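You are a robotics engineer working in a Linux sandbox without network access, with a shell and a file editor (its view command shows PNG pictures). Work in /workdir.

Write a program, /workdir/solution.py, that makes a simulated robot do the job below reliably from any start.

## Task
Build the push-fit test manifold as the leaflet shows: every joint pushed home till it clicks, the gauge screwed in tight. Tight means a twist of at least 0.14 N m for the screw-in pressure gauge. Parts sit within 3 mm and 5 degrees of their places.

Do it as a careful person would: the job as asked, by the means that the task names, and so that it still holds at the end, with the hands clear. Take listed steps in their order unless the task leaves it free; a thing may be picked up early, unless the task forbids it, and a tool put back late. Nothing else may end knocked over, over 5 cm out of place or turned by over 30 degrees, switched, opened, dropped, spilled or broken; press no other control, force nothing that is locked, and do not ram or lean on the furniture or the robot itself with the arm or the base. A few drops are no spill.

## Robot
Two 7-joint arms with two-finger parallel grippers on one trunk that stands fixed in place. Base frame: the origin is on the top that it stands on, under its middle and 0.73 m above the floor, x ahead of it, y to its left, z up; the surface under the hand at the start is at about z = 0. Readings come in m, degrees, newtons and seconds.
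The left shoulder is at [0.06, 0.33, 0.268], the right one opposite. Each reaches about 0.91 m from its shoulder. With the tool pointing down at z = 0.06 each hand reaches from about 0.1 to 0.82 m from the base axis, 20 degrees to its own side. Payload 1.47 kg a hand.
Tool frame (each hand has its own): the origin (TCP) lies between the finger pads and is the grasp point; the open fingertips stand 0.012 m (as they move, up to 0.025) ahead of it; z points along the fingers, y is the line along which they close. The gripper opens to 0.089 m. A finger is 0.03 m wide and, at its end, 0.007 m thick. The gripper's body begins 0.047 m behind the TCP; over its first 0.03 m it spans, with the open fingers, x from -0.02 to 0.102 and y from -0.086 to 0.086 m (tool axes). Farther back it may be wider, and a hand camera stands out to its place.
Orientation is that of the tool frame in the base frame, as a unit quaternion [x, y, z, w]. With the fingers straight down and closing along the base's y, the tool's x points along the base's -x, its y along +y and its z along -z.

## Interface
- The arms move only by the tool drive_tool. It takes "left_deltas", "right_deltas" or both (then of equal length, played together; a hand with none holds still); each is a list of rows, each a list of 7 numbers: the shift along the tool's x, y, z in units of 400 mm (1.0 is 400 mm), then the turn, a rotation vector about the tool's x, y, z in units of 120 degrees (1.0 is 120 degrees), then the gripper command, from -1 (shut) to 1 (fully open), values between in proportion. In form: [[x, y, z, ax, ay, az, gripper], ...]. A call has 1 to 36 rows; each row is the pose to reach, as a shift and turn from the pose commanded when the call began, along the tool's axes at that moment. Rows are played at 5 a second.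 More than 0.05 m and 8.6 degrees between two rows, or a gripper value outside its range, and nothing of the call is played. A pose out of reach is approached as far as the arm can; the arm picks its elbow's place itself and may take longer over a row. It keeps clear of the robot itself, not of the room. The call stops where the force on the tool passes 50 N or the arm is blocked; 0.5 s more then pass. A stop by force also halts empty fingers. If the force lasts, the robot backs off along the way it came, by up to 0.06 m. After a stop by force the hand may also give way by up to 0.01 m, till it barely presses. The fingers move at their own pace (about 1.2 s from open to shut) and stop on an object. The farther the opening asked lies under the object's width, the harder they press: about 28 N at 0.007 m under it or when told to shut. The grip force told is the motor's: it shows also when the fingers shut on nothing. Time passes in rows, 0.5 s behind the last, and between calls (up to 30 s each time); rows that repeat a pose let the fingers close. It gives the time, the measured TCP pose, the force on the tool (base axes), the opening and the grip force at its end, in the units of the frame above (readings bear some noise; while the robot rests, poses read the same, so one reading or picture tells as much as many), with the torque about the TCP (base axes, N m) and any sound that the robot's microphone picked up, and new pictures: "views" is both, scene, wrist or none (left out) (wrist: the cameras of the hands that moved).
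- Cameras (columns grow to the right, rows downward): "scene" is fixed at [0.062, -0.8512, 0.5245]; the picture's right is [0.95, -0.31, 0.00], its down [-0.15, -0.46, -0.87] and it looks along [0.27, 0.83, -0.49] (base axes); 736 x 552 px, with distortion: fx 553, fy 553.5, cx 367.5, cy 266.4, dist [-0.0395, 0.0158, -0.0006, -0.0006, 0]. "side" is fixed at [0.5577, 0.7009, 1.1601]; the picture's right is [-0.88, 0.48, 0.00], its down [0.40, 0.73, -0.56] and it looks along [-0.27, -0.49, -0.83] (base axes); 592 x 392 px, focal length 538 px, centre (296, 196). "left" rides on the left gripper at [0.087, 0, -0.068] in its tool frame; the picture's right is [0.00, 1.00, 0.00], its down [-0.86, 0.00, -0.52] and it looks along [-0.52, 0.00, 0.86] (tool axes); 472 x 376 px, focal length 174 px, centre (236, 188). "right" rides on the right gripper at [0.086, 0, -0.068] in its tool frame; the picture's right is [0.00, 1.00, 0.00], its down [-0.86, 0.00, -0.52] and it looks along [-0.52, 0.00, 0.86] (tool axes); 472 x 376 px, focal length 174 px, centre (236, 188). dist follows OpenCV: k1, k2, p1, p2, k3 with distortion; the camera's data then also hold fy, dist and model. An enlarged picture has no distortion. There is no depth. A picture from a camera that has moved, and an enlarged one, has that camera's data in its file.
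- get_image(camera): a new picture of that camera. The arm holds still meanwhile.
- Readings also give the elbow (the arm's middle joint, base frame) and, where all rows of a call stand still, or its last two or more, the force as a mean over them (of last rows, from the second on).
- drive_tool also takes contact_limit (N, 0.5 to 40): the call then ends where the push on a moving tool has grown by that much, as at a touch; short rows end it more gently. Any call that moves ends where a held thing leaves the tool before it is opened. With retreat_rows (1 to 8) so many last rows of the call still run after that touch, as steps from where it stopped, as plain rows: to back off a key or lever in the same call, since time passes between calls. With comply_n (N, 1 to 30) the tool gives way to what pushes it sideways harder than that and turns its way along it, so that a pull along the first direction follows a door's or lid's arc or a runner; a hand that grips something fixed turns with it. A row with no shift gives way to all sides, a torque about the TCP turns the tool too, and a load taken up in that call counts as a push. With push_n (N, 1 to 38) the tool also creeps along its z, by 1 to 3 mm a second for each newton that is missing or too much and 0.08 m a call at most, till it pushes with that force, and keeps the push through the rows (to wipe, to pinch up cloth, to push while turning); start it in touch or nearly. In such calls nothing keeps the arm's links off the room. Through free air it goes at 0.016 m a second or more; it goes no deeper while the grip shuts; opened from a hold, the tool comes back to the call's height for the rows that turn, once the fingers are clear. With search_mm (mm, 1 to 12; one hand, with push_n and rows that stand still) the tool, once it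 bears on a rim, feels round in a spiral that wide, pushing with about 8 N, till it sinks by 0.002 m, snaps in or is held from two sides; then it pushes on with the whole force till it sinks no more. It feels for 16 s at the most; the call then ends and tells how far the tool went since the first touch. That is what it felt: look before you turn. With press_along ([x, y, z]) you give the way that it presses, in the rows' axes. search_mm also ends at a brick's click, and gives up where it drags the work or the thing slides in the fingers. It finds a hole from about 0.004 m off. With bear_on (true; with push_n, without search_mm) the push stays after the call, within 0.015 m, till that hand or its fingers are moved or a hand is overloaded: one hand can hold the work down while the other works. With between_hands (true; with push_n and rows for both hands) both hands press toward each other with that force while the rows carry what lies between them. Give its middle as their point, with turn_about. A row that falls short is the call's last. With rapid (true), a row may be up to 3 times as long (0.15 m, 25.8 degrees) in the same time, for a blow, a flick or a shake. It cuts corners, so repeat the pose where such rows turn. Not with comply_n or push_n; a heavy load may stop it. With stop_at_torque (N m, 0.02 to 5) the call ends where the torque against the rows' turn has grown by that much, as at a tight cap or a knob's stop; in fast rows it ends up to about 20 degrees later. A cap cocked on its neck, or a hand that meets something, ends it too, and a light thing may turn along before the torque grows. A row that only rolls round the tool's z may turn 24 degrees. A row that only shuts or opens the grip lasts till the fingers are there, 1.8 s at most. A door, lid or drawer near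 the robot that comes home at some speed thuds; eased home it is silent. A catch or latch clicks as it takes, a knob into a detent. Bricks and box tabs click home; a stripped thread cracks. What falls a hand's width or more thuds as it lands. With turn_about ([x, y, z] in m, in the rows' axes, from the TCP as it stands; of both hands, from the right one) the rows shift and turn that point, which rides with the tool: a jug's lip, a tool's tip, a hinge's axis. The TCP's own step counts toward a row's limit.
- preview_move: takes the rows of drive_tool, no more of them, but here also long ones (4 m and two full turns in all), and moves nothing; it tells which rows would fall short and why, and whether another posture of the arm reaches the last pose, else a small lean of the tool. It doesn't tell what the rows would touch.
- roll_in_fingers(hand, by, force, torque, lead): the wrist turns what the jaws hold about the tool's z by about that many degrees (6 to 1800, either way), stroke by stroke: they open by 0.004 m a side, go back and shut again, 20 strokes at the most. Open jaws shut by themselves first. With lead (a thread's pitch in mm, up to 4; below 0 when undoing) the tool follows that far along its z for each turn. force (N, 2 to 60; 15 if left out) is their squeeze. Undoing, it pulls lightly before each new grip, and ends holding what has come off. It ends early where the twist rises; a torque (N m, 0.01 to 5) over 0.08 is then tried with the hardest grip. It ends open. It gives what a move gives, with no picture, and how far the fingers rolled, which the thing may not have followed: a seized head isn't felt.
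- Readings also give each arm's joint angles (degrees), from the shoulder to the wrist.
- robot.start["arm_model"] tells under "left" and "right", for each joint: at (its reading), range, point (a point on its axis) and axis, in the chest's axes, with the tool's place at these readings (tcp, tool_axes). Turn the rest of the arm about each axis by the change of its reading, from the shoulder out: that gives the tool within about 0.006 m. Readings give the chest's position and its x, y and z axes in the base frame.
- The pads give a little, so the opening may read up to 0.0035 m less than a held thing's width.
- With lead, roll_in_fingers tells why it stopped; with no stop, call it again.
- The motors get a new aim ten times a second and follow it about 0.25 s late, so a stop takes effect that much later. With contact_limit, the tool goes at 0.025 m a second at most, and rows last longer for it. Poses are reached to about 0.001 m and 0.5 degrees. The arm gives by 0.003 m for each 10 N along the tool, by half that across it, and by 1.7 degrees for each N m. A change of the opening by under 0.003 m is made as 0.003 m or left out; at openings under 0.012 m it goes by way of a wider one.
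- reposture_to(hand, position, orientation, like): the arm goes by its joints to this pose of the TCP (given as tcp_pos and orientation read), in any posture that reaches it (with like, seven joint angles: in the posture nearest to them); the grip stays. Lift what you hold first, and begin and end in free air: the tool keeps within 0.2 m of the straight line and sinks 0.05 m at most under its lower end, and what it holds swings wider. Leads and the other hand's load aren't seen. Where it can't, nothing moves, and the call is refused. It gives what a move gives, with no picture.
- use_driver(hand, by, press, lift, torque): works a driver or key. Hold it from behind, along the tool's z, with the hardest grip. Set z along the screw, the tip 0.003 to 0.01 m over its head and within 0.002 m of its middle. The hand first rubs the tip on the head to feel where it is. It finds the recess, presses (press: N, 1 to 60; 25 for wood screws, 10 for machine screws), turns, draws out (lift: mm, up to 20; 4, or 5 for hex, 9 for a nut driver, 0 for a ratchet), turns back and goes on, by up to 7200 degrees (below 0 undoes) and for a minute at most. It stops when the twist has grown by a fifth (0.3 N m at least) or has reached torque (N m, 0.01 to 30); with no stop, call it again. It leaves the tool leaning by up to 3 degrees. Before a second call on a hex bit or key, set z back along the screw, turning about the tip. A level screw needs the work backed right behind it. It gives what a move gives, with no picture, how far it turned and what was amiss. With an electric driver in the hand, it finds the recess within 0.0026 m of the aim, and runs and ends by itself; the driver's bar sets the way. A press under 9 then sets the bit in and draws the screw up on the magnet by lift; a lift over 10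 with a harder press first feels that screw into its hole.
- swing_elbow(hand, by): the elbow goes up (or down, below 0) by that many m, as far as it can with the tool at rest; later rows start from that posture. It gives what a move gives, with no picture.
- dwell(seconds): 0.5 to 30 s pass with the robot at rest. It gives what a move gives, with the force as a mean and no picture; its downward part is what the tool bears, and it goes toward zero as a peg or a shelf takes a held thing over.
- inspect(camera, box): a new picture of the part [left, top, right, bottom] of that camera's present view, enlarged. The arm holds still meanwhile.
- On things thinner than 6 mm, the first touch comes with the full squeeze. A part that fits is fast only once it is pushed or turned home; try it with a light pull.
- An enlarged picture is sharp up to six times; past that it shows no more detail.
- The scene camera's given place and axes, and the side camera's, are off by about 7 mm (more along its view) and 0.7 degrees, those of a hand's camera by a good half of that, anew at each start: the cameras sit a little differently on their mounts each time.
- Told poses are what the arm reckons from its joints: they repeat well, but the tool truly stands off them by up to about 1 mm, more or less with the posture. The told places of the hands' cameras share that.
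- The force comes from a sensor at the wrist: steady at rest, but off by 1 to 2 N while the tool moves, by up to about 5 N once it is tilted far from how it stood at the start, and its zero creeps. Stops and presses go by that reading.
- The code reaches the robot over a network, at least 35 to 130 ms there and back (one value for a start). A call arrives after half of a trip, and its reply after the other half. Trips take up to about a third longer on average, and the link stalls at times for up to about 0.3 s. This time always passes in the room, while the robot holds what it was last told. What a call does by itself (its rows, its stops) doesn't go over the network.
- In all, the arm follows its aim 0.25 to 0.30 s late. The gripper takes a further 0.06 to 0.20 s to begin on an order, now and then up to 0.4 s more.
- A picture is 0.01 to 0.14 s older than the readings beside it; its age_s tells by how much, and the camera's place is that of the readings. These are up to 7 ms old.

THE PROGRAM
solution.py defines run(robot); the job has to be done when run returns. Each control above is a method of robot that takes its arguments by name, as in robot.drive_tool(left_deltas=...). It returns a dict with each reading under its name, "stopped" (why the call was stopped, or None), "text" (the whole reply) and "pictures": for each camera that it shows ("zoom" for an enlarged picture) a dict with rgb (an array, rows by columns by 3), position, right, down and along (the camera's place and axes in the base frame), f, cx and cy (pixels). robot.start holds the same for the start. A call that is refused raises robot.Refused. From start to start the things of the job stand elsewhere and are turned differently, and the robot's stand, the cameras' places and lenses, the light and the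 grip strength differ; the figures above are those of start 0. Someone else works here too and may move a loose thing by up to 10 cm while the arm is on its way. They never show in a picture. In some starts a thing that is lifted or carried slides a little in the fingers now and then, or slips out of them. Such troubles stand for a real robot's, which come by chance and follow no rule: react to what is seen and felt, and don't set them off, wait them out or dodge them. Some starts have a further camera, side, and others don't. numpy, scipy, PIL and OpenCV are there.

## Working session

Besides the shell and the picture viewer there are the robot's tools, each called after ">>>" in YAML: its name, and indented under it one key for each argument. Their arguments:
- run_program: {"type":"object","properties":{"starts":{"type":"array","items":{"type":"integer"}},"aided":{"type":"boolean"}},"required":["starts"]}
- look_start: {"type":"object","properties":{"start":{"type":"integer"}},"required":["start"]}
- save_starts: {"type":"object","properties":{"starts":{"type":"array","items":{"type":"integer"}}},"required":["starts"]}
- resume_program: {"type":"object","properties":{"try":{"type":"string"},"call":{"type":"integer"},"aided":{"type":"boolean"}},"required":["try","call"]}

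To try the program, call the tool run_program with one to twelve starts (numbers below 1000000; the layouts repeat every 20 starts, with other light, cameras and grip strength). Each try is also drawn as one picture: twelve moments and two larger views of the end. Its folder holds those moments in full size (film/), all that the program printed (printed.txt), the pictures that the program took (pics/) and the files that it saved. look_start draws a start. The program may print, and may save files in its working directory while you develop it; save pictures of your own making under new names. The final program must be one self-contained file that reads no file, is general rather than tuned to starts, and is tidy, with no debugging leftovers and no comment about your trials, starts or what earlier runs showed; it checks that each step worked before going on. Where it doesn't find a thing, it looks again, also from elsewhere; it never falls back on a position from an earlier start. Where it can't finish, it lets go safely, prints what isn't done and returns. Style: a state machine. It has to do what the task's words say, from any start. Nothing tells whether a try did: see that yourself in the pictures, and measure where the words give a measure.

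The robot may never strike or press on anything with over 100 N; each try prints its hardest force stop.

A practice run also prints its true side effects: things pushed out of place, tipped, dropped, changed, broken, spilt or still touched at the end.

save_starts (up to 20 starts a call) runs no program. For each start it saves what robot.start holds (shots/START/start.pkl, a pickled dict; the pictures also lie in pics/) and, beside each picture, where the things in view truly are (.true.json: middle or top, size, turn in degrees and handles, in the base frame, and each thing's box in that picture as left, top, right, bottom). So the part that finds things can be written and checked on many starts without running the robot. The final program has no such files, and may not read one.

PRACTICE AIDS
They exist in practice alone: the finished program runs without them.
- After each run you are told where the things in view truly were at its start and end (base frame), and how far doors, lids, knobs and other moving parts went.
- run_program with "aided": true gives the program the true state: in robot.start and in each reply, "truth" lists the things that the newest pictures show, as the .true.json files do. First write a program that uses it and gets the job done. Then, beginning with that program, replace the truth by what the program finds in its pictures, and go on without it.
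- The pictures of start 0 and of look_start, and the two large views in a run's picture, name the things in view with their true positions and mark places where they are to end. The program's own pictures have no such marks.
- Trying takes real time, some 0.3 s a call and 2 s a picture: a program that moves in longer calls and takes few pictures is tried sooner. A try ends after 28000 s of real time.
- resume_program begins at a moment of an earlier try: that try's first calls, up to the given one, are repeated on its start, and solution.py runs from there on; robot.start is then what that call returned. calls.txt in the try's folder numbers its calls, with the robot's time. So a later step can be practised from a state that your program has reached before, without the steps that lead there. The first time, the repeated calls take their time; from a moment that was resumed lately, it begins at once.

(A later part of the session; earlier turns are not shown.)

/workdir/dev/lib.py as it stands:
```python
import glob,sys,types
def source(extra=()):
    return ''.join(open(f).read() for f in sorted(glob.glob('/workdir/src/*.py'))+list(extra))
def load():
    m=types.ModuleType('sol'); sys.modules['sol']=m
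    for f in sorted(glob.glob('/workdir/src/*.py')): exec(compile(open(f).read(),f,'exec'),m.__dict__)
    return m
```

```bash
cd /workdir && cut -c1-170 runs/049_start352/calls.txt | head -150 | tail -140 | awk '{print substr($0,1,150)}' | head -5; wc -l runs/049_start352/calls.txt; ls runs/049_start352 runs/049_start352/pics | head -40; cat src/80_job.py
```

```text
11 6.3 s inspect
12 6.5 s inspect
13 6.5 s inspect
14 6.6 s inspect
15 22.4 s reposture_to
557 runs/049_start352/calls.txt
runs/049_start352:
calls.txt
film
film.png
pics
printed.txt
solution.py

runs/049_start352/pics:
000_left.json
000_left.png
000_right.json
000_right.png
000_scene.json
000_scene.png
000_side.json
000_side.png
006_right.json
006_right.png
007_zoom.json
007_zoom.png
008_zoom.json
008_zoom.png
009_zoom.json
009_zoom.png
010_zoom.json
010_zoom.png
011_left.json
011_left.png
012_zoom.json
012_zoom.png
013_zoom.json
013_zoom.png
014_zoom.json
014_zoom.png
015_zoom.json
015_zoom.png
021_zoom.json
021_zoom.png
026_zoom.json


# ---------------------------------------------------------------------------
# The job
# ---------------------------------------------------------------------------

THREAD_PITCH = 1.4      # mm
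TIGHT = 0.2             # N m; the task asks for 0.14 at least
LEAST_TURNED = 1150     # degrees; the thread has nearly four turns, so a gauge that is tight sooner has jammed
HARDEST_PUSH = 37       # N
SIDEWAYS_GIVE = 0.15 * MM   # how far the arm gives for each newton across the tool
MOST_SETBACKS = 12      # for one step


class Job:
    """A state machine: each state is a method that gives the next state, or None at the end.

    survey > calibrate > [search >] next_step
    next_step > [search >] approach > grip > set_down > next_step, for a part that would get shut in
    next_step > [search >] approach > grip [> set_down > approach > grip] > carry > align > seat
              > push or screw > release > check [> press, twist or take_out > ...] > next_step
    next_step > check [> press or twist > check] > next_step, once all is mounted: for the valve's lever,
              and for the top of each stack if a joint has been heard to come apart
    next_step > finish
    A setback in any state leads to recover, and too many in one step lead to give_up.
    """

    def __init__(self, robot):
        self.link, self.bench = Link(robot), Bench()
        self.hands = right, left = Hand(self.link, 'right'), Hand(self.link, 'left')
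        right.other, left.other = left, right
        self.planner = Planner(self.bench, self.hands)
        self.overviews, self.setbacks, self.presses = [], 0, 0
        self.unweighed = set(STEPS)                 # parts that may yet have to be moved ahead of their turn
        self.sought = set()                         # parts that the last search did not find
        self.rechecks = ['shut-off valve']          # what later steps may have disturbed
        self.shaken = set()                         # tops of stacks in which a joint may have come apart
        self.part = self.joint = None               # the step in hand
        self.early = False                          # the part is only being moved, ahead of its turn
        self.hand = self.watcher = None             # who does it, and who looks on from the side
        self.view = None                            # the newest picture of the part where it lies
        self.staging = False                        # the part has to be set down and taken anew
        self.seen = None                            # the joint as the working hand finds it
        self.seated = self.fast = False             # the part stands in its joint; it has clicked or is tight
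        self.turned = 0                             # how far the gauge has been screwed in, in degrees

    def run(self):
        state = self.survey
        while state is not None:
            try:
                state = state()
            except Setback as setback:
                print(f'{state.__name__}: {setback}')
                self.setbacks += 1
                state = self.recover
            if self.setbacks > MOST_SETBACKS:
                self.setbacks, state = 0, self.give_up

    # ----- getting about -----

    def travel(self, move):
        """Takes the hand along a clear way to the pose above the move's goal."""
        hand = move.hand
        hand.entered = None
        if hand.load is None:
            hand.set_opening(min(move.opening, hand.opening))
        for direct in (True, False, False):
            solids = self.bench.solids(hand.load) + hand.other.solids()
            way = hand.arm.route(hand.posture, move.posture, solids, hand.spheres(), self.planner.random, direct,
                                 loaded=hand.load is not None)
            if way is None:
                break
            with suppress(NoWay):
                for posture in way[:-1]:
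                    hand.reposture(posture, hand.arm.tcp(posture))
                hand.reposture(move.posture, move.above)
                hand.opening = move.opening if hand.load is None else hand.opening
                hand.entered = move
                return hand.move(move.above)
        raise NoWay(f'no clear way for the {hand.side} arm')

    def take_first(self, moves):
        """Travels the first of the moves that has a clear way, after the other hand has made room."""
        for move in itertools.islice((move for move in moves if not move.is_like(self.planner.barred)), 4):
            with suppress(NoWay):
                self.make_room(move.hand)
                self.travel(move)
                return move
            self.planner.barred.append(move)
        raise NoWay('no way to get a hand there')

    def rest(self, hand):
        if hand.load is None and hand.rest is not None and np.abs(hand.posture - hand.rest).max() > 0.15:
            pose = hand.arm.tcp(hand.rest)
            self.travel(Move(hand, pose, pose, hand.rest, 0, hand.opening))

    def make_room(self, hand):
        """Sends the other hand to its rest; where this one bars its way, this one goes first."""
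        try:
            self.rest(hand.other)
        except NoWay:
            self.rest(hand)
            self.rest(hand.other)

    def aim_at(self, hands, target, distance, azimuths, slants):
        """Brings the camera of one of the hands near the target. Gives that hand."""
        return self.take_first(cheapest_first(
            move for hand in hands for move in self.planner.viewpoints(hand, target, distance, azimuths, slants))).hand

    # ----- states: finding things -----

    def survey(self):
        """Looks over the bench from above with both hands and finds the table and what stands fixed on it."""
        for hand in sorted(self.hands, key=lambda hand: abs(hand.pose[1, 3])):
            self.travel(self.planner.perch(hand, 0.29 + 0.01 * (self.setbacks % 4), (0.29, 0.33, 0.25)))
        self.overviews = [hand.overview() for hand in self.hands]
        self.bench.find_table(self.overviews)
        for name in self.bench.fixtures:
            if not self.bench.find_fixture(name, self.overviews):
                raise Setback(f'the {name} was not found')
        self.bench.surveyed = True
        for hand in self.hands:
            hand.rest = self.planner.perch(hand, 0.22, (0.52, 0.48, 0.44, 0.40)).posture
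        return self.calibrate

    def calibrate(self):
        """Learns how each hand's camera sits on its mount, and where the manifold is, from views of it."""
        manifold, pairs = self.bench.fixtures['manifold'], []
        marks = [(x, y, z) for y in TEES.values() for x, z in ((0, TEE_TOP), (-31, 20))]
        tees = carry(manifold.pose, np.multiply(marks, MM))
        for hand, overview in zip(self.hands, self.overviews):
            outward, views = np.sign(hand.arm.shoulder[1]), [overview]
            for azimuth in (190, 280, 10):
                azimuths = outward * (azimuth + np.array([0, -15, 15, -30, 30]))
                views.append(self.aim_at([hand], tees.mean(0), 0.27, azimuths, (19, 2, 39)).look(tees, 0.02))
            pairs += [(view, manifold) for view in views]
        for widths in ((6, 3, 1.5), (1, 0.6)):
            fit(pairs, [Unknown(hand.lens, 'correction', 4, 0.5) for hand in self.hands]
                + [Unknown(manifold, 'pose', (6, 6, 0), (0, 0, 1), manifold.pose)], [], widths)
        for name in ('board', 'rack', 'leaflet'):
            body = self.bench.fixtures[name]
            fit([(view, body) for view in self.overviews], [Unknown(body, 'pose', (8, 8, 0), (0, 0, 2), body.pose)],
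                self.bench.known(), (5, 2.5, 1.2))
        for part in self.bench.missing():
            self.bench.find_part(part, self.overviews)
        self.overviews = []
        return self.search

    def next_step(self):
        bench, self.setbacks, self.presses = self.bench, 0, 0
        self.planner.start_afresh()
        to_do = [name for name in STEPS if name not in bench.mounted]
        if self.link.pops and not to_do:
            self.link.pops, self.shaken = 0, set(STEPS) - set(STEPS.values())
            self.rechecks += sorted(self.shaken)
        if not to_do + self.rechecks:
            return self.finish
        self.part = self.part_to_move(to_do[1:])
        self.early = self.part is not None
        if not self.early:
            self.part = bench.parts[to_do[0] if to_do else self.rechecks.pop()]
        self.joint = bench.joint(self.part)
        self.seated = self.fast = self.part.name in bench.mounted
        return self.check if self.seated else self.search

    def part_to_move(self, later):
        """A part of the later steps that would get shut in where it lies and can be taken now, or None."""
        for name in [name for name in later if name in self.unweighed]:
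            part = self.bench.parts[name]
            if part.pose is None or not self.planner.gets_shut_in(part):
                self.unweighed.remove(name)
            elif self.planner.best_pick(part, to_mount=False):
                self.unweighed.remove(name)
                return part
        return None

    def search(self):
        """Looks for missing parts from close by: where they were, at the rack, then all over the table."""
        bench = self.bench
        places = [(place, (19, 2, 39)) for name, place in bench.last_seen.items() if bench.parts[name].pose is None]
        if any(map(is_pipe, bench.missing())):
            places.append((bench.fixtures['rack'].point(0.05), (44, 30)))
        grid = [np.array([x, y, 0])
                for x in (0.08, 0.26, 0.44, 0.6, -0.08) for y in (-0.16, 0.16, -0.36, 0.36, 0, -0.55, 0.55)]
        grid.sort(key=lambda place: np.linalg.norm(place - places[0][0]) if places else 0)
        places += [(place, (19, 2, 39)) for place in grid if bench.on_table(place)]
        for turned, (place, slants) in itertools.product((0, 150), places):
            if self.part not in bench.missing() and (turned or self.sought.issuperset(bench.missing())):
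                break
            with suppress(NoWay):
                self.search_at(place, turned + np.arange(180, 540, 30), slants)
        self.sought = set(bench.missing())
        if self.part in self.sought:
            self.setbacks += MOST_SETBACKS if self.early else MOST_SETBACKS // 2
            raise Setback(f'the {self.part.name} was not found')
        return self.next_step if self.part is None else self.approach

    def search_at(self, place, azimuths, slants):
        """Looks round the place, and at whatever may be a missing part there also from another side."""
        hand, leads = self.aim_at(self.hands, place, 0.3, azimuths, slants), []
        view = hand.look(place, 0.14)
        for part in self.bench.missing():
            for score, pose, _ in ranked(self.bench.sightings(part, view, True))[:2]:
                if score > FAINT:
                    middle = carry(pose, part.length / 2 * UP)
                    leads.append((score, part, middle, hand.look(middle, part.length / 2 + 0.035)))
        for _, part, middle, first in ranked(leads):
            if part.pose is None:
                azimuths = bearing(first.pose[:3, 3] - middle) + np.array([120, -120, 150, -150, 90, -90, 180, 60, -60])
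                hand = self.aim_at(self.hands, middle, 0.23, azimuths, (38, 28, 50))
                self.bench.identify(part, [first, hand.look(middle, part.length / 2 + 0.045)], middle)

    # ----- states: taking a part -----

    def approach(self):
        """Brings a hand over the part and makes sure, from close by, how the part lies."""
        part = self.part
        for attempt in range(8):
            move = self.planner.best_pick(part, to_mount=not self.early)
            if move is None:
                self.planner.start_afresh()
                self.setbacks += 2
                self.bench.lose(part)
                raise NoWay(f'no way to take the {part.name}')
            with suppress(NoWay):
                self.hand, self.staging, planned = self.take_first([move]).hand, move.staging, part.pose
                self.examine()
                distance, degrees = move.follow(part, planned)
                if distance < max(2, attempt + 1) * MM and degrees < 4 + attempt:
                    return self.grip
                self.hand.entered = None
        raise Setback(f'the {part.name} could not be approached')

    def leniency(self):
        """A part that keeps being found again where it was is hard to make out; less is then asked of its looks."""
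        return 0.05 * max(0, self.setbacks - 2)

    def examine(self):
        part = self.part
        self.view = self.hand.look(part.middle(), part.length / 2 + 0.03)
        if not self.bench.confirm(part, self.view, self.leniency()):
            raise Setback(f'the {part.name} is no longer where it was')

    def grip(self):
        """Goes down to the part, with a last look on the way, grips it and lifts it."""
        hand, part = self.hand, self.part
        move, planned = hand.entered, part.pose
        hand.go(way_out(move.goal, RISE), stride=0.02, rest=1)
        view = hand.look(part.middle(), part.length / 2 + 0.01)
        rating = self.bench.settle(part, view, self.view) + self.bench.resemblance(part, view)
        sideways = np.cross((part.pose - planned)[:3, 3], unit(part.middle() - view.pose[:3, 3]))
        if rating < -0.15 - 3 * self.leniency() or np.linalg.norm(sideways) > 0.005:
            part.pose = planned
            raise Setback(f'the {part.name} has moved')
        move.follow(part, planned)
        self.close_in()
        if not hand.back_out():
            raise Setback('the lift was stopped')
        self.check_load()
        return self.set_down if self.staging else self.carry

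    def close_in(self):
        hand, move = self.hand, self.hand.entered
        hand.go(lifted(move.goal, 0.028))
        if not hand.move(move.goal, stride=0.003, contact_limit=6):
            if np.linalg.norm((hand.pose - move.goal)[:3, 3]) > 0.003:
                self.planner.barred.append(move)
                raise Setback(f'the fingers met something on their way down to the {self.part.name}')
            hand.go(lifted(hand.pose, 0.001))
        hand.take(self.part, move.grasp)

    def check_load(self):
        """Makes sure that the part is still between the fingers, and finds how it sits there.
        Says whether it sits as before."""
        self.hand.confirm_hold()
        view = self.hand.look([self.part.point(0), self.part.point(self.part.length)], 0.015)
        return self.hand.find_load([view], []) < 0.0025

    def bring(self, plan):
        """Carries the part by one of the planned moves, and plans anew if it has slid on the way."""
        for _ in range(3):
            move = self.take_first(plan())
            if self.check_load():
                break
        return move

    def set_down(self):
        """Sets the part down where it can be taken the right way."""
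        self.put_on_table(lambda: self.planner.useful_stagings(self.hand))
        self.setbacks += 1
        self.examine()
        return self.next_step if self.early else self.approach

    def put_on_table(self, plan):
        hand = self.hand
        move = self.bring(plan)
        hand.go(way_out(move.goal, RISE), stride=0.02, rest=1)
        if hand.move(lifted(move.goal, 0.006), stride=0.004, contact_limit=6):
            hand.move(lifted(move.goal, -0.005), stride=0.001, contact_limit=3)
        hand.confirm_hold()
        hand.let_go(move.opening)
        hand.back_out()

    # ----- states: mounting it -----

    def carry(self):
        """Brings the part over its joint, and the free hand's camera to the side of it."""
        hand, part = self.hand, self.part
        self.bring(lambda: self.planner.mountings(hand, part, inverse(hand.in_tool), hand.span))
        self.watcher = None
        with suppress(NoWay):
            self.watcher = self.take_first(self.planner.side_views(hand, self.joint)).hand
        return self.align

    def sight_joint(self):
        """Finds how the part sits in the fingers and where its joint is, from both in the same pictures."""
        hand, part, mouth = self.hand, self.part, self.joint.mouth
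        hand.confirm_hold()
        points = [part.point(0), part.point(min(part.length, 0.05)), mouth, mouth - 0.015 * UP]
        views = [each.look(points, part.radius + 0.008) for each in (hand, self.watcher) if each is not None]
        host = replace(self.joint.host)
        others = self.bench.known(self.joint.host) + [host]
        unknowns = [Unknown(host, 'pose', (1, 1, 0.7), 0, shift(*mouth))]
        unknowns += [Unknown(view, 'told', slack, 0.12, view.told) for view, slack in zip(views, (0.3, 1.5))]
        fit([(view, host) for view in views], unknowns, others, (2.5, 1.2, 0.6, 0.3))
        hand.find_load(views, others)
        heading = bearing(part.pose[:3, 0])
        if has_lever(part) and abs(wrapped(heading - self.joint.heading)) < 7:
            heading = self.joint.heading
        self.seen = replace(self.joint, mouth=carry(host.pose @ inverse(self.joint.host.pose), mouth), heading=heading)

    def held_at(self, height, aside=(0, 0)):
        """The tool's pose that puts the held part's end so high above the joint's mouth."""
        return shift(*aside) @ self.seen.place(height, self.seen.heading) @ inverse(self.hand.in_tool)

    def offset(self):
        """From the joint's mouth to the held part's end."""
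        return self.part.pose[:3, 3] - self.seen.mouth

    def align(self):
        """Lines the part up over its joint."""
        for height in (0.008, 0.004, 0.004, 0.004):
            self.sight_joint()
            if self.offset()[2] < 0.01 and np.linalg.norm(self.offset()[:2]) < 0.001 and lean(self.part.pose) < 1.2:
                break
            self.hand.go(self.held_at(height), stride=0.01, rest=1)
        return self.seat

    def seat(self):
        """Lowers the part gently; where it lands on the rim, tries again a little aside."""
        hand, inside = self.hand, 0.0025 if is_gauge(self.part) else 0.006
        self.link.clicks = self.turned = 0
        for aside in [(0, 0)] + [(turn('z', angle) @ spot(1.5, 0))[:2, 3] for angle in range(0, 360, 60)]:
            hand.go(self.held_at(0.003, aside), stride=0.01, rest=1)
            hand.tare()
            hand.move(self.held_at(-inside - 0.0035, aside), stride=0.001, contact_limit=9)
            hand.confirm_hold()
            if self.offset()[2] < -inside:
                return self.screw if is_gauge(self.part) else self.push
        raise Setback(f'the {self.part.name} does not go in')

    def bear_down(self, home):
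        """Pushes straight down, harder step by step, till the joint clicks or the tool is well past its home pose.
        In a shaken stack more joints than one may be open, so a click does not end it there.
        The loaded arm drifts sideways and leans the stack, so it eases off back on the joint's axis."""
        hand = self.hand
        for _ in range(16):
            clicked = self.link.clicks and self.part.name not in self.shaken
            if clicked or hand.force[2] > HARDEST_PUSH or hand.pose[2, 3] < home[2, 3] - 0.0035:
                break
            aside = 0.6 * (home - hand.pose)[:2, 3] if hand.load is None else SIDEWAYS_GIVE * hand.force[:2]
            hand.move(shift(*aside, -0.002) @ hand.aim)
        self.fast |= self.link.clicks > 0
        hand.move(lifted(home, (hand.pose - home)[2, 3]), stride=0.005)

    def push(self):
        """Pushes the part home as far as the grip allows: it may slide between the pads first."""
        hand = self.hand
        home = lifted(hand.aim, (self.held_at(-self.joint.depth) - hand.aim)[2, 3])
        hand.move(home, stride=0.002, contact_limit=15)
        self.bear_down(home)
        if not self.fast and not all(map(self.is_held_sideways, (-1, 1))):
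            raise Setback(f'the {self.part.name} has missed its joint')
        return self.release

    def is_held_sideways(self, side):
        hand, middle = self.hand, self.hand.aim
        free = hand.move(middle @ shift(y=0.008 * side), stride=0.001, contact_limit=3.5)
        hand.move(middle)
        return not free

    def roll_gauge(self, sense, **options):
        """Rolls the gauge in (1) or out (-1) between the fingers. Gives the reason why that stopped, if any."""
        for _ in range(5):
            angle, stopped = self.hand.roll(by=1800 * sense, lead=THREAD_PITCH * sense, **options)
            self.turned = max(0, self.turned + angle)
            if stopped:
                return stopped
        return ''

    def screw(self):
        """Screws the gauge in till the twist has risen to the torque asked for."""
        with suppress(NoWay):
            self.rest(self.hand.other)
        self.leave_in_joint()
        self.fast = 'torque asked' in self.roll_gauge(1, torque=TIGHT, force=25)
        return self.release

    def leave_in_joint(self):
        part, self.seated = self.part, True
        part.pose = self.joint.place(-self.joint.depth, bearing(part.pose[:3, 0]))
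        part.sunk = self.joint.depth * (is_pipe(part) or is_gauge(part))
        self.hand.let_go()

    def release(self):
        hand = self.hand
        move, hand.entered = hand.entered, None
        self.leave_in_joint()
        hand.set_opening(move.opening)
        hand.go(hand.aim @ shift(z=-DRAW_BACK), stride=0.015)
        return self.check

    def check(self):
        """Sees to what the part in its joint still lacks. A click tells that a push fit is home, and twist and turns
        tell that the gauge is; the lever's heading and a part that is not yet fast are looked at."""
        part = self.part
        seen = (has_lever(part) or not self.fast) and self.view_mounted()
        if not self.fast and not seen:
            self.seated = False
            self.bench.lose(part)
            raise Setback(f'the {part.name} is not in its joint')
        if part.name in self.shaken:
            return self.press
        if not self.fast:
            return self.twist if is_gauge(part) else self.press if self.presses < 2 else self.take_out
        if is_gauge(part) and part.name not in self.bench.mounted and self.turned < LEAST_TURNED:
            return self.take_out
        if has_lever(part) and abs(self.lever_error()) > min(2 + 0.25 * self.setbacks, 3.5):
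            return self.twist
        self.bench.mounted.add(part.name)
        return self.next_step

    def lever_error(self):
        return wrapped(self.joint.heading - bearing(self.part.pose[:3, 0]))

    def view_mounted(self):
        """Whether the part is seen to stand in its joint. Notes its heading."""
        part, joint, host = self.part, self.joint, self.joint.host
        headings, ends = range(0, 360, 10 if has_lever(part) else 360), np.array([joint.mouth, part.point(part.length)])
        sides, slants = np.array([0, -30, 30, -60, 60, -90, 90, -135, 135]), (55, 68, 40)
        if has_lever(part):     # from high up the lever shows whichever way it faces
            sides, slants = bearing(part.pose[:3, 0]) + sides[:5], (32, 20, 40, 10)
        for first in (0, 90, -90):
            view = self.aim_at(self.hands, ends.mean(0), 0.22, first + sides, slants).look(ends, 0.03)
            guesses = [joint.place(height * MM - joint.depth, heading)
                       for height in (0, 4, 8, 12) for heading in headings]
            found, base = replace(part, front=2), replace(host)
            _, found.pose = best(match(view, found, guesses, self.bench.known(part), 0.002, 0.0007))
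            support = fit([(view, found), (view, base)], [Unknown(found, 'pose', (1, 1, 3), (1, 1, 6), found.pose),
                                                          Unknown(view, 'told', 1.0, 0.12, view.told)],
                          self.bench.known(part, host) + [base, found], (2.5, 1.2, 0.6, 0.3))[0]
            if support > 0.4:
                part.pose = joint.place(-joint.depth, bearing(found.pose[:3, 0]))
                return True
        return False

    def press(self):
        """Presses on the part's top with shut fingers till the joint clicks."""
        move = self.take_first(self.planner.pressings(self.part))
        hand = self.hand = move.hand
        self.link.clicks, self.presses = 0, self.presses + 1
        hand.go(lifted(move.goal, 0.02), stride=0.015, rest=1)
        hand.tare()
        if hand.move(lifted(move.goal, -0.005), stride=0.002, contact_limit=5):
            raise Setback(f'the fingers did not meet the {self.part.name}')
        self.bear_down(move.goal)
        hand.back_out()
        self.shaken.discard(self.part.name)
        if not self.fast:
            self.planner.barred.append(move)
            raise Setback(f'the {self.part.name} did not click')
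        return self.check

    def regrip(self, angle):
        """Takes the part anew where it stands, with room to turn it by the angle or a share of it. Gives that."""
        for share in (1, 0.5, 0.25):
            moves = self.planner.turning_picks(self.part, share * angle)
            if moves:
                break
        self.hand = self.take_first(moves).hand
        self.hand.go(way_out(self.hand.entered.goal, RISE), stride=0.02)
        self.close_in()
        return share * angle

    def take_out(self):
        """Takes out a part that will not go home, to mount it afresh. The yellow pipe then was the wrong way up."""
        self.regrip(0)
        hand, part = self.hand, self.part
        self.setbacks, self.fast = self.setbacks + 1, False
        if is_gauge(part):
            self.roll_gauge(-1, force=40)
            hand.set_opening(0)
        if not hand.move(lifted(hand.aim, 0.008), stride=0.002, contact_limit=12):
            self.fast = not is_gauge(part)      # a push fit that stands a pull is home after all
            return self.release
        self.seated, self.presses = False, 0
        if part.name == 'yellow pipe':
            hand.in_tool = inverse(hand.pose) @ part.reversed()
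        hand.back_out()
        self.check_load()
        return self.set_down

    def twist(self):
        """Swivels the valve till its lever faces the dots, or goes on screwing the gauge in."""
        angle = self.regrip(self.lever_error() * has_lever(self.part))
        hand, part, move = self.hand, self.part, self.hand.entered
        self.setbacks += 1
        if is_gauge(part):
            return self.screw
        axis, start = shift(*part.pose[:3, 3]), hand.aim
        steps = np.linspace(0, angle, 3 + int(abs(angle) / 5))
        arc = [axis @ turn('z', step) @ inverse(axis) @ start for step in steps]
        hand.play(arc[1:] + arc[-1:])
        move.goal, move.above = hand.aim, way_out(hand.aim, LIFT)
        self.leave_in_joint()
        hand.set_opening(move.opening)
        hand.back_out()
        return self.check

    # ----- states: when things go wrong, and the end -----

    def get_clear(self):
        """Notes a part that has fallen, and takes the hands out of whatever they are in."""
        for hand in self.hands:
            fallen = hand.load is not None and not hand.holds()
            at_joint = fallen and np.linalg.norm(self.part.point(0) - self.joint.mouth) < 0.025
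            if at_joint or hand.load is not None and self.seated:
                self.leave_in_joint()
            elif fallen:
                self.bench.lose(hand.load)
                hand.let_go(hand.span)
            if hand.entered is not None:
                if hand.load is None:
                    hand.set_opening(hand.entered.opening)
                hand.back_out()

    def recover(self):
        """Goes on from where the step has got to. A grip that keeps failing is given up for a new one."""
        if self.hand is not None and self.hand.entered is not None:
            self.planner.note_failure(self.hand.entered)
        self.get_clear()
        if self.part is None:
            return self.search if self.hands[0].lens.correction[:3, 3].any() else self.survey
        if self.seated:
            return self.check
        if self.hand is not None and self.hand.load is not None:
            self.check_load()
            change = self.setbacks % 3 == 2 and not self.early
            return self.set_down if self.staging != change else self.carry
        return self.search

    def give_up(self):
        """Lets go safely. A part that could not be moved early is left for its turn, and the job goes on."""
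        with suppress(Setback):
            self.get_clear()
        if self.hand is not None and self.hand.load is not None:
            self.planner.start_afresh()
            with suppress(Setback):
                self.put_on_table(lambda: self.planner.stagings(self.hand, fall=np.inf))
        return self.next_step if self.early and all(hand.load is None for hand in self.hands) else self.finish

    def finish(self):
        for hand in self.hands + self.hands[:1]:
            with suppress(Setback):
                self.rest(hand)
        undone = [name for name in STEPS if name not in self.bench.mounted - self.shaken]
        print('Not done: ' + ', '.join(undone) if undone else 'The manifold is built.')


def run(robot):
    Job(robot).run()
```

View /workdir/runs/049_start352/film.png

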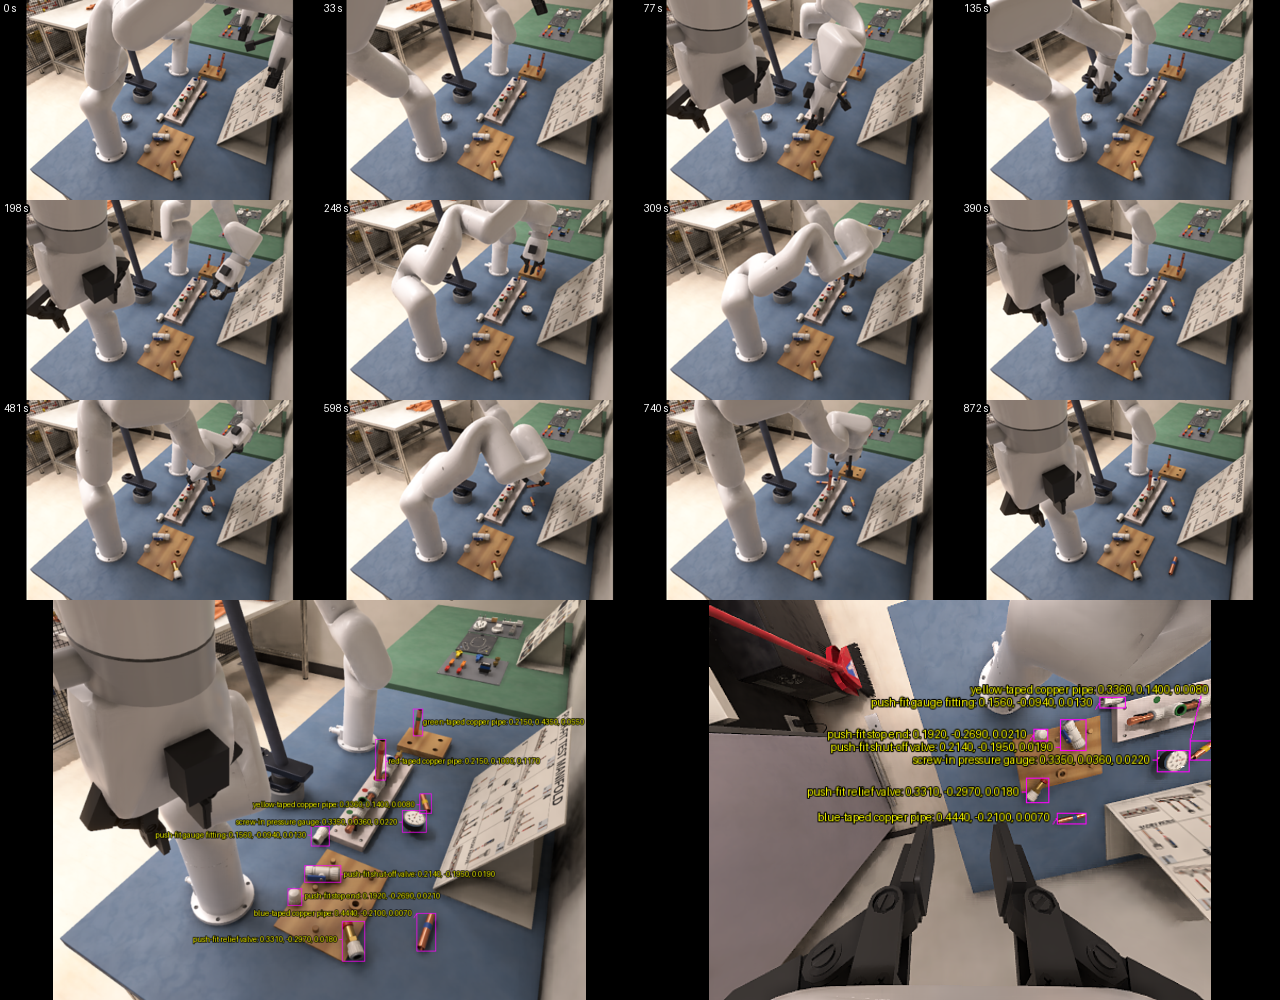

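View /workdir/runs/049_start343/film.png

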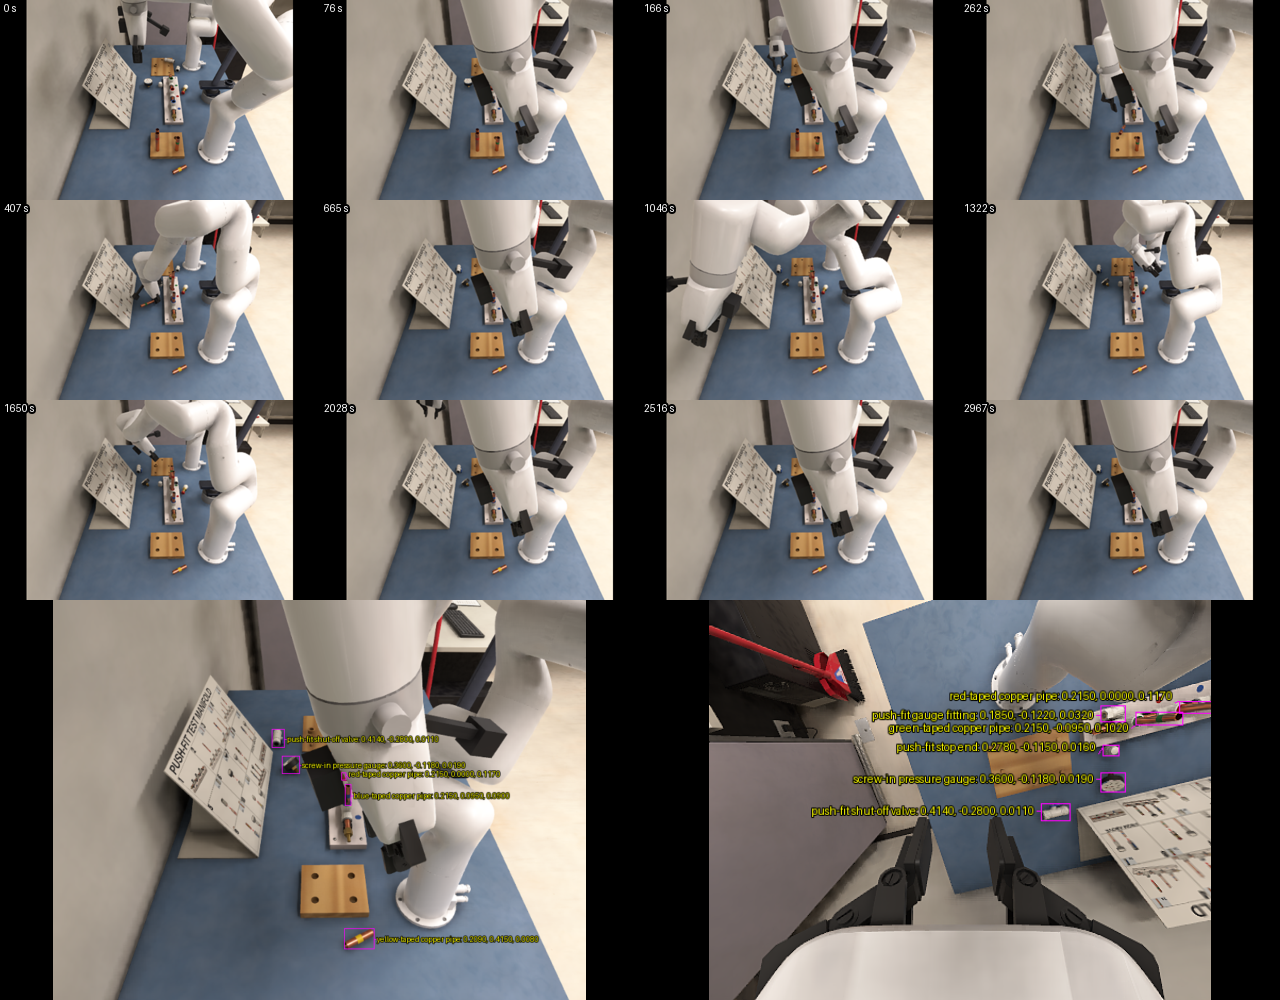

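```bash
cd /workdir && ls src dev && cat dev/build.py && cat dev/dbg*.py 2>/dev/null | head -120; cat dev/off.py; sed -n 1,75p runs/049_start352/calls.txt | tr '\n' ';'
```

```text
dev:
build.py
c2.py
ed.py
eps.pkl
fake.py
fm.py
hooks.py
layouts.pkl
lg.sh
lib.py
off.py
ov.py
poses.pkl
replay.py
samples.pkl
seatlog.py
t10.py
t100.py
t11.py
t12.py
t13.py
t14.py
t15.py
t16.py
t17.py
t18.py
t19.py
t20.py
t21.py
t22.py
t23.py
t24.py
t25.py
t26.py
t27.py
t28.py
t29.py
t3.py
t30.py
t31.py
t32.py
t33.py
t34.py
t35.py
t36.py
t37.py
t38.py
t39.py
t4.py
t40.py
t41.py
t42.py
t43.py
t44.py
t45.py
t46.py
t47.py
t48.py
t49.py
t5.py
t50.py
t51.py
t52.py
t53.py
t54.py
t55.py
t56.py
t57.py
t58.py
t59.py
t6.py
t60.py
t61.py
t62.py
t63.py
t64.py
t65.py
t66.py
t67.py
t68.py
t68s.py
t69.py
t7.py
t70.py
t71.py
t72.py
t73.py
t74.py
t75.py
t76.py
t77.py
t78.py
t79.py
t8.py
t80.py
t81.py
t82.py
t83.py
t84.py
t85.py
t86.py
t87.py
t88.py
t89.py
t9.py
t90.py
t91.py
t92.py
t93.py
t94.py
t95.py
t96.py
t97.py
t98.py
t99.py
t_arm.py
t_v1.py
t_v2.py
viz.py
x_data.py
x_drop.py
x_find.py
x_keep.py
x_leaf.py
x_pop.py
x_ref.py
x_run.py
x_screw.py
x_self.py
x_survey.py
x_turn.py
x_wrong.py

src:
10_geometry.py
20_shapes.py
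30_arm.py
40_vision.py
50_bench.py
60_hand.py
70_planner.py
80_job.py
import sys,glob,zlib,base64; sys.path.insert(0,'/workdir/dev')
import lib
# build.py [dbg] [rundir:snapname ...] [extra files]
a=sys.argv[1:]; extra=[]; tail=''
if a and a[0]=='dbg':
    extra=['/workdir/dev/hooks.py','/workdir/dev/x_run.py']; a=a[1:]; snaps=[]
    while a and ':' in a[0]:
        d,c=a[0].split(':'); f=sorted(glob.glob(f'/workdir/runs/{d}/snap{c}*.pkl'))[0]; print(f); snaps.append(base64.b64encode(zlib.compress(open(f,'rb').read())).decode()); a=a[1:]
    tail=f'\nSNAP={snaps!r}\n'
open('/workdir/solution.py','w').write(lib.source(extra+a)+tail)
import sys,pickle,glob,re,time; sys.path.insert(0,'/workdir/dev')
import lib,viz
S=lib.load(); S.pickle=pickle; S.SNAP=None; exec(compile(open('/workdir/dev/x_run.py').read(),'x_run','exec'),S.__dict__)
globals().update({k:v for k,v in S.__dict__.items() if k[:2]!='__'})
np.set_printoptions(precision=4,suppress=True,linewidth=200)
_E={}
def entries(d):
    if d not in _E:
        _E.clear(); f=open(f'/workdir/runs/{d}/log.pkl','rb'); out=[]
        while True:
            try: out.append(pickle.load(f))
            except (EOFError,pickle.UnpicklingError): break
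        _E[d]=out
    return _E[d]
class Done(BaseException): pass
def side_of(kw): return kw.get('hand') or kw.get('camera') or ('left' if 'left_deltas' in kw else 'right')
class Replay:
    class Refused(Exception): pass
    def __init__(s,d,k): s.E=entries(d); s.start=dict(s.E[0][2]); s.k=k
    def __getattr__(s,name):
        def call(**kw):
            for j in range(s.k+1,min(len(s.E),s.k+4)):
                n,k,r=s.E[j]
                if n==name and side_of(k)==side_of(kw):
                    s.k=j
                    if isinstance(r,str): raise s.Refused(r)
                    return r
            raise Done()
        return call
def snaps(d,state='*'):
    return sorted((int(re.search(r'snap(\d+)_',f)[1]),f) for f in glob.glob(f'/workdir/runs/{d}/snap*_{state}.pkl'))
_job={}
def at(d,call,state='*'):
    f=glob.glob(f'/workdir/runs/{d}/snap{call}_{state}.pkl')[0]; snap=pickle.load(open(f,'rb')); rep=Replay(d,call)
    if 'host' in snap['job']:
        for k in ('joint','seen'):
            if snap['job'][k]: snap['job'][k][2]['host']=snap['job']['host']
        snap['bench']['mounted']=set(snap['bench']['mounted'])
    job=Job(rep); job.link.reading.update(snap['reading']); put_snap(job,snap); return job,rep
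def goto(job,rep,k):
    """readings as after logged call k"""
    rep.k=k
    for j in range(k,0,-1):
        if not isinstance(rep.E[j][2],str) and 'left_tcp_pos' in rep.E[j][2]: job.link.reading.update(rep.E[j][2]); break
    for h in job.hands: h.aim=h.pose; h.update()
def show(ims,n=3): viz.save('/workdir/view/a.png',ims,n)
def ov(view,bodies,others=(),text=None,scale=1): return viz.overlay(S,view,bodies,others,scale,text)
1 2.2 s reposture_to;2 3.0 s drive_tool;3 4.8 s reposture_to;4 5.5 s drive_tool;5 5.6 s get_image;6 5.8 s inspect;7 5.8 s inspect;8 6.0 s inspect;9 6.1 s inspect;10 6.2 s get_image;11 6.3 s inspect;12 6.5 s inspect;13 6.5 s inspect;14 6.6 s inspect;15 22.4 s reposture_to;16 23.2 s drive_tool;17 25.4 s reposture_to;18 26.2 s drive_tool;19 26.2 s inspect;20 27.7 s reposture_to;21 29.8 s reposture_to;22 30.6 s drive_tool;23 30.6 s inspect;24 32.7 s reposture_to;25 34.9 s reposture_to;26 36.5 s drive_tool;27 36.5 s inspect;28 39.1 s reposture_to;29 41.1 s reposture_to;30 42.6 s drive_tool;31 49.0 s reposture_to;32 49.8 s drive_tool;33 49.9 s inspect;34 53.0 s reposture_to;35 53.8 s drive_tool;36 53.8 s inspect;37 55.9 s reposture_to;38 56.7 s drive_tool;39 56.8 s inspect;40 76.9 s reposture_to;41 78.5 s drive_tool;42 78.5 s inspect;43 79.8 s inspect;44 79.8 s inspect;45 80.0 s inspect;46 80.1 s inspect;47 83.2 s reposture_to;48 85.8 s reposture_to;49 87.4 s drive_tool;50 90.9 s reposture_to;51 91.7 s drive_tool;52 91.7 s inspect;53 123.9 s reposture_to;54 125.3 s reposture_to;55 126.1 s drive_tool;56 126.1 s inspect;57 134.9 s reposture_to;58 136.4 s reposture_to;59 138.9 s reposture_to;60 139.7 s drive_tool;61 139.7 s inspect;62 140.6 s inspect;63 140.7 s inspect;64 143.2 s reposture_to;65 144.8 s reposture_to;66 145.6 s drive_tool;67 148.9 s reposture_to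;68 149.6 s drive_tool;69 149.7 s inspect;70 172.4 s drive_tool;71 175.3 s reposture_to;72 176.1 s drive_tool;73 176.2 s inspect;74 179.9 s reposture_to;75 180.7 s drive_tool;
```

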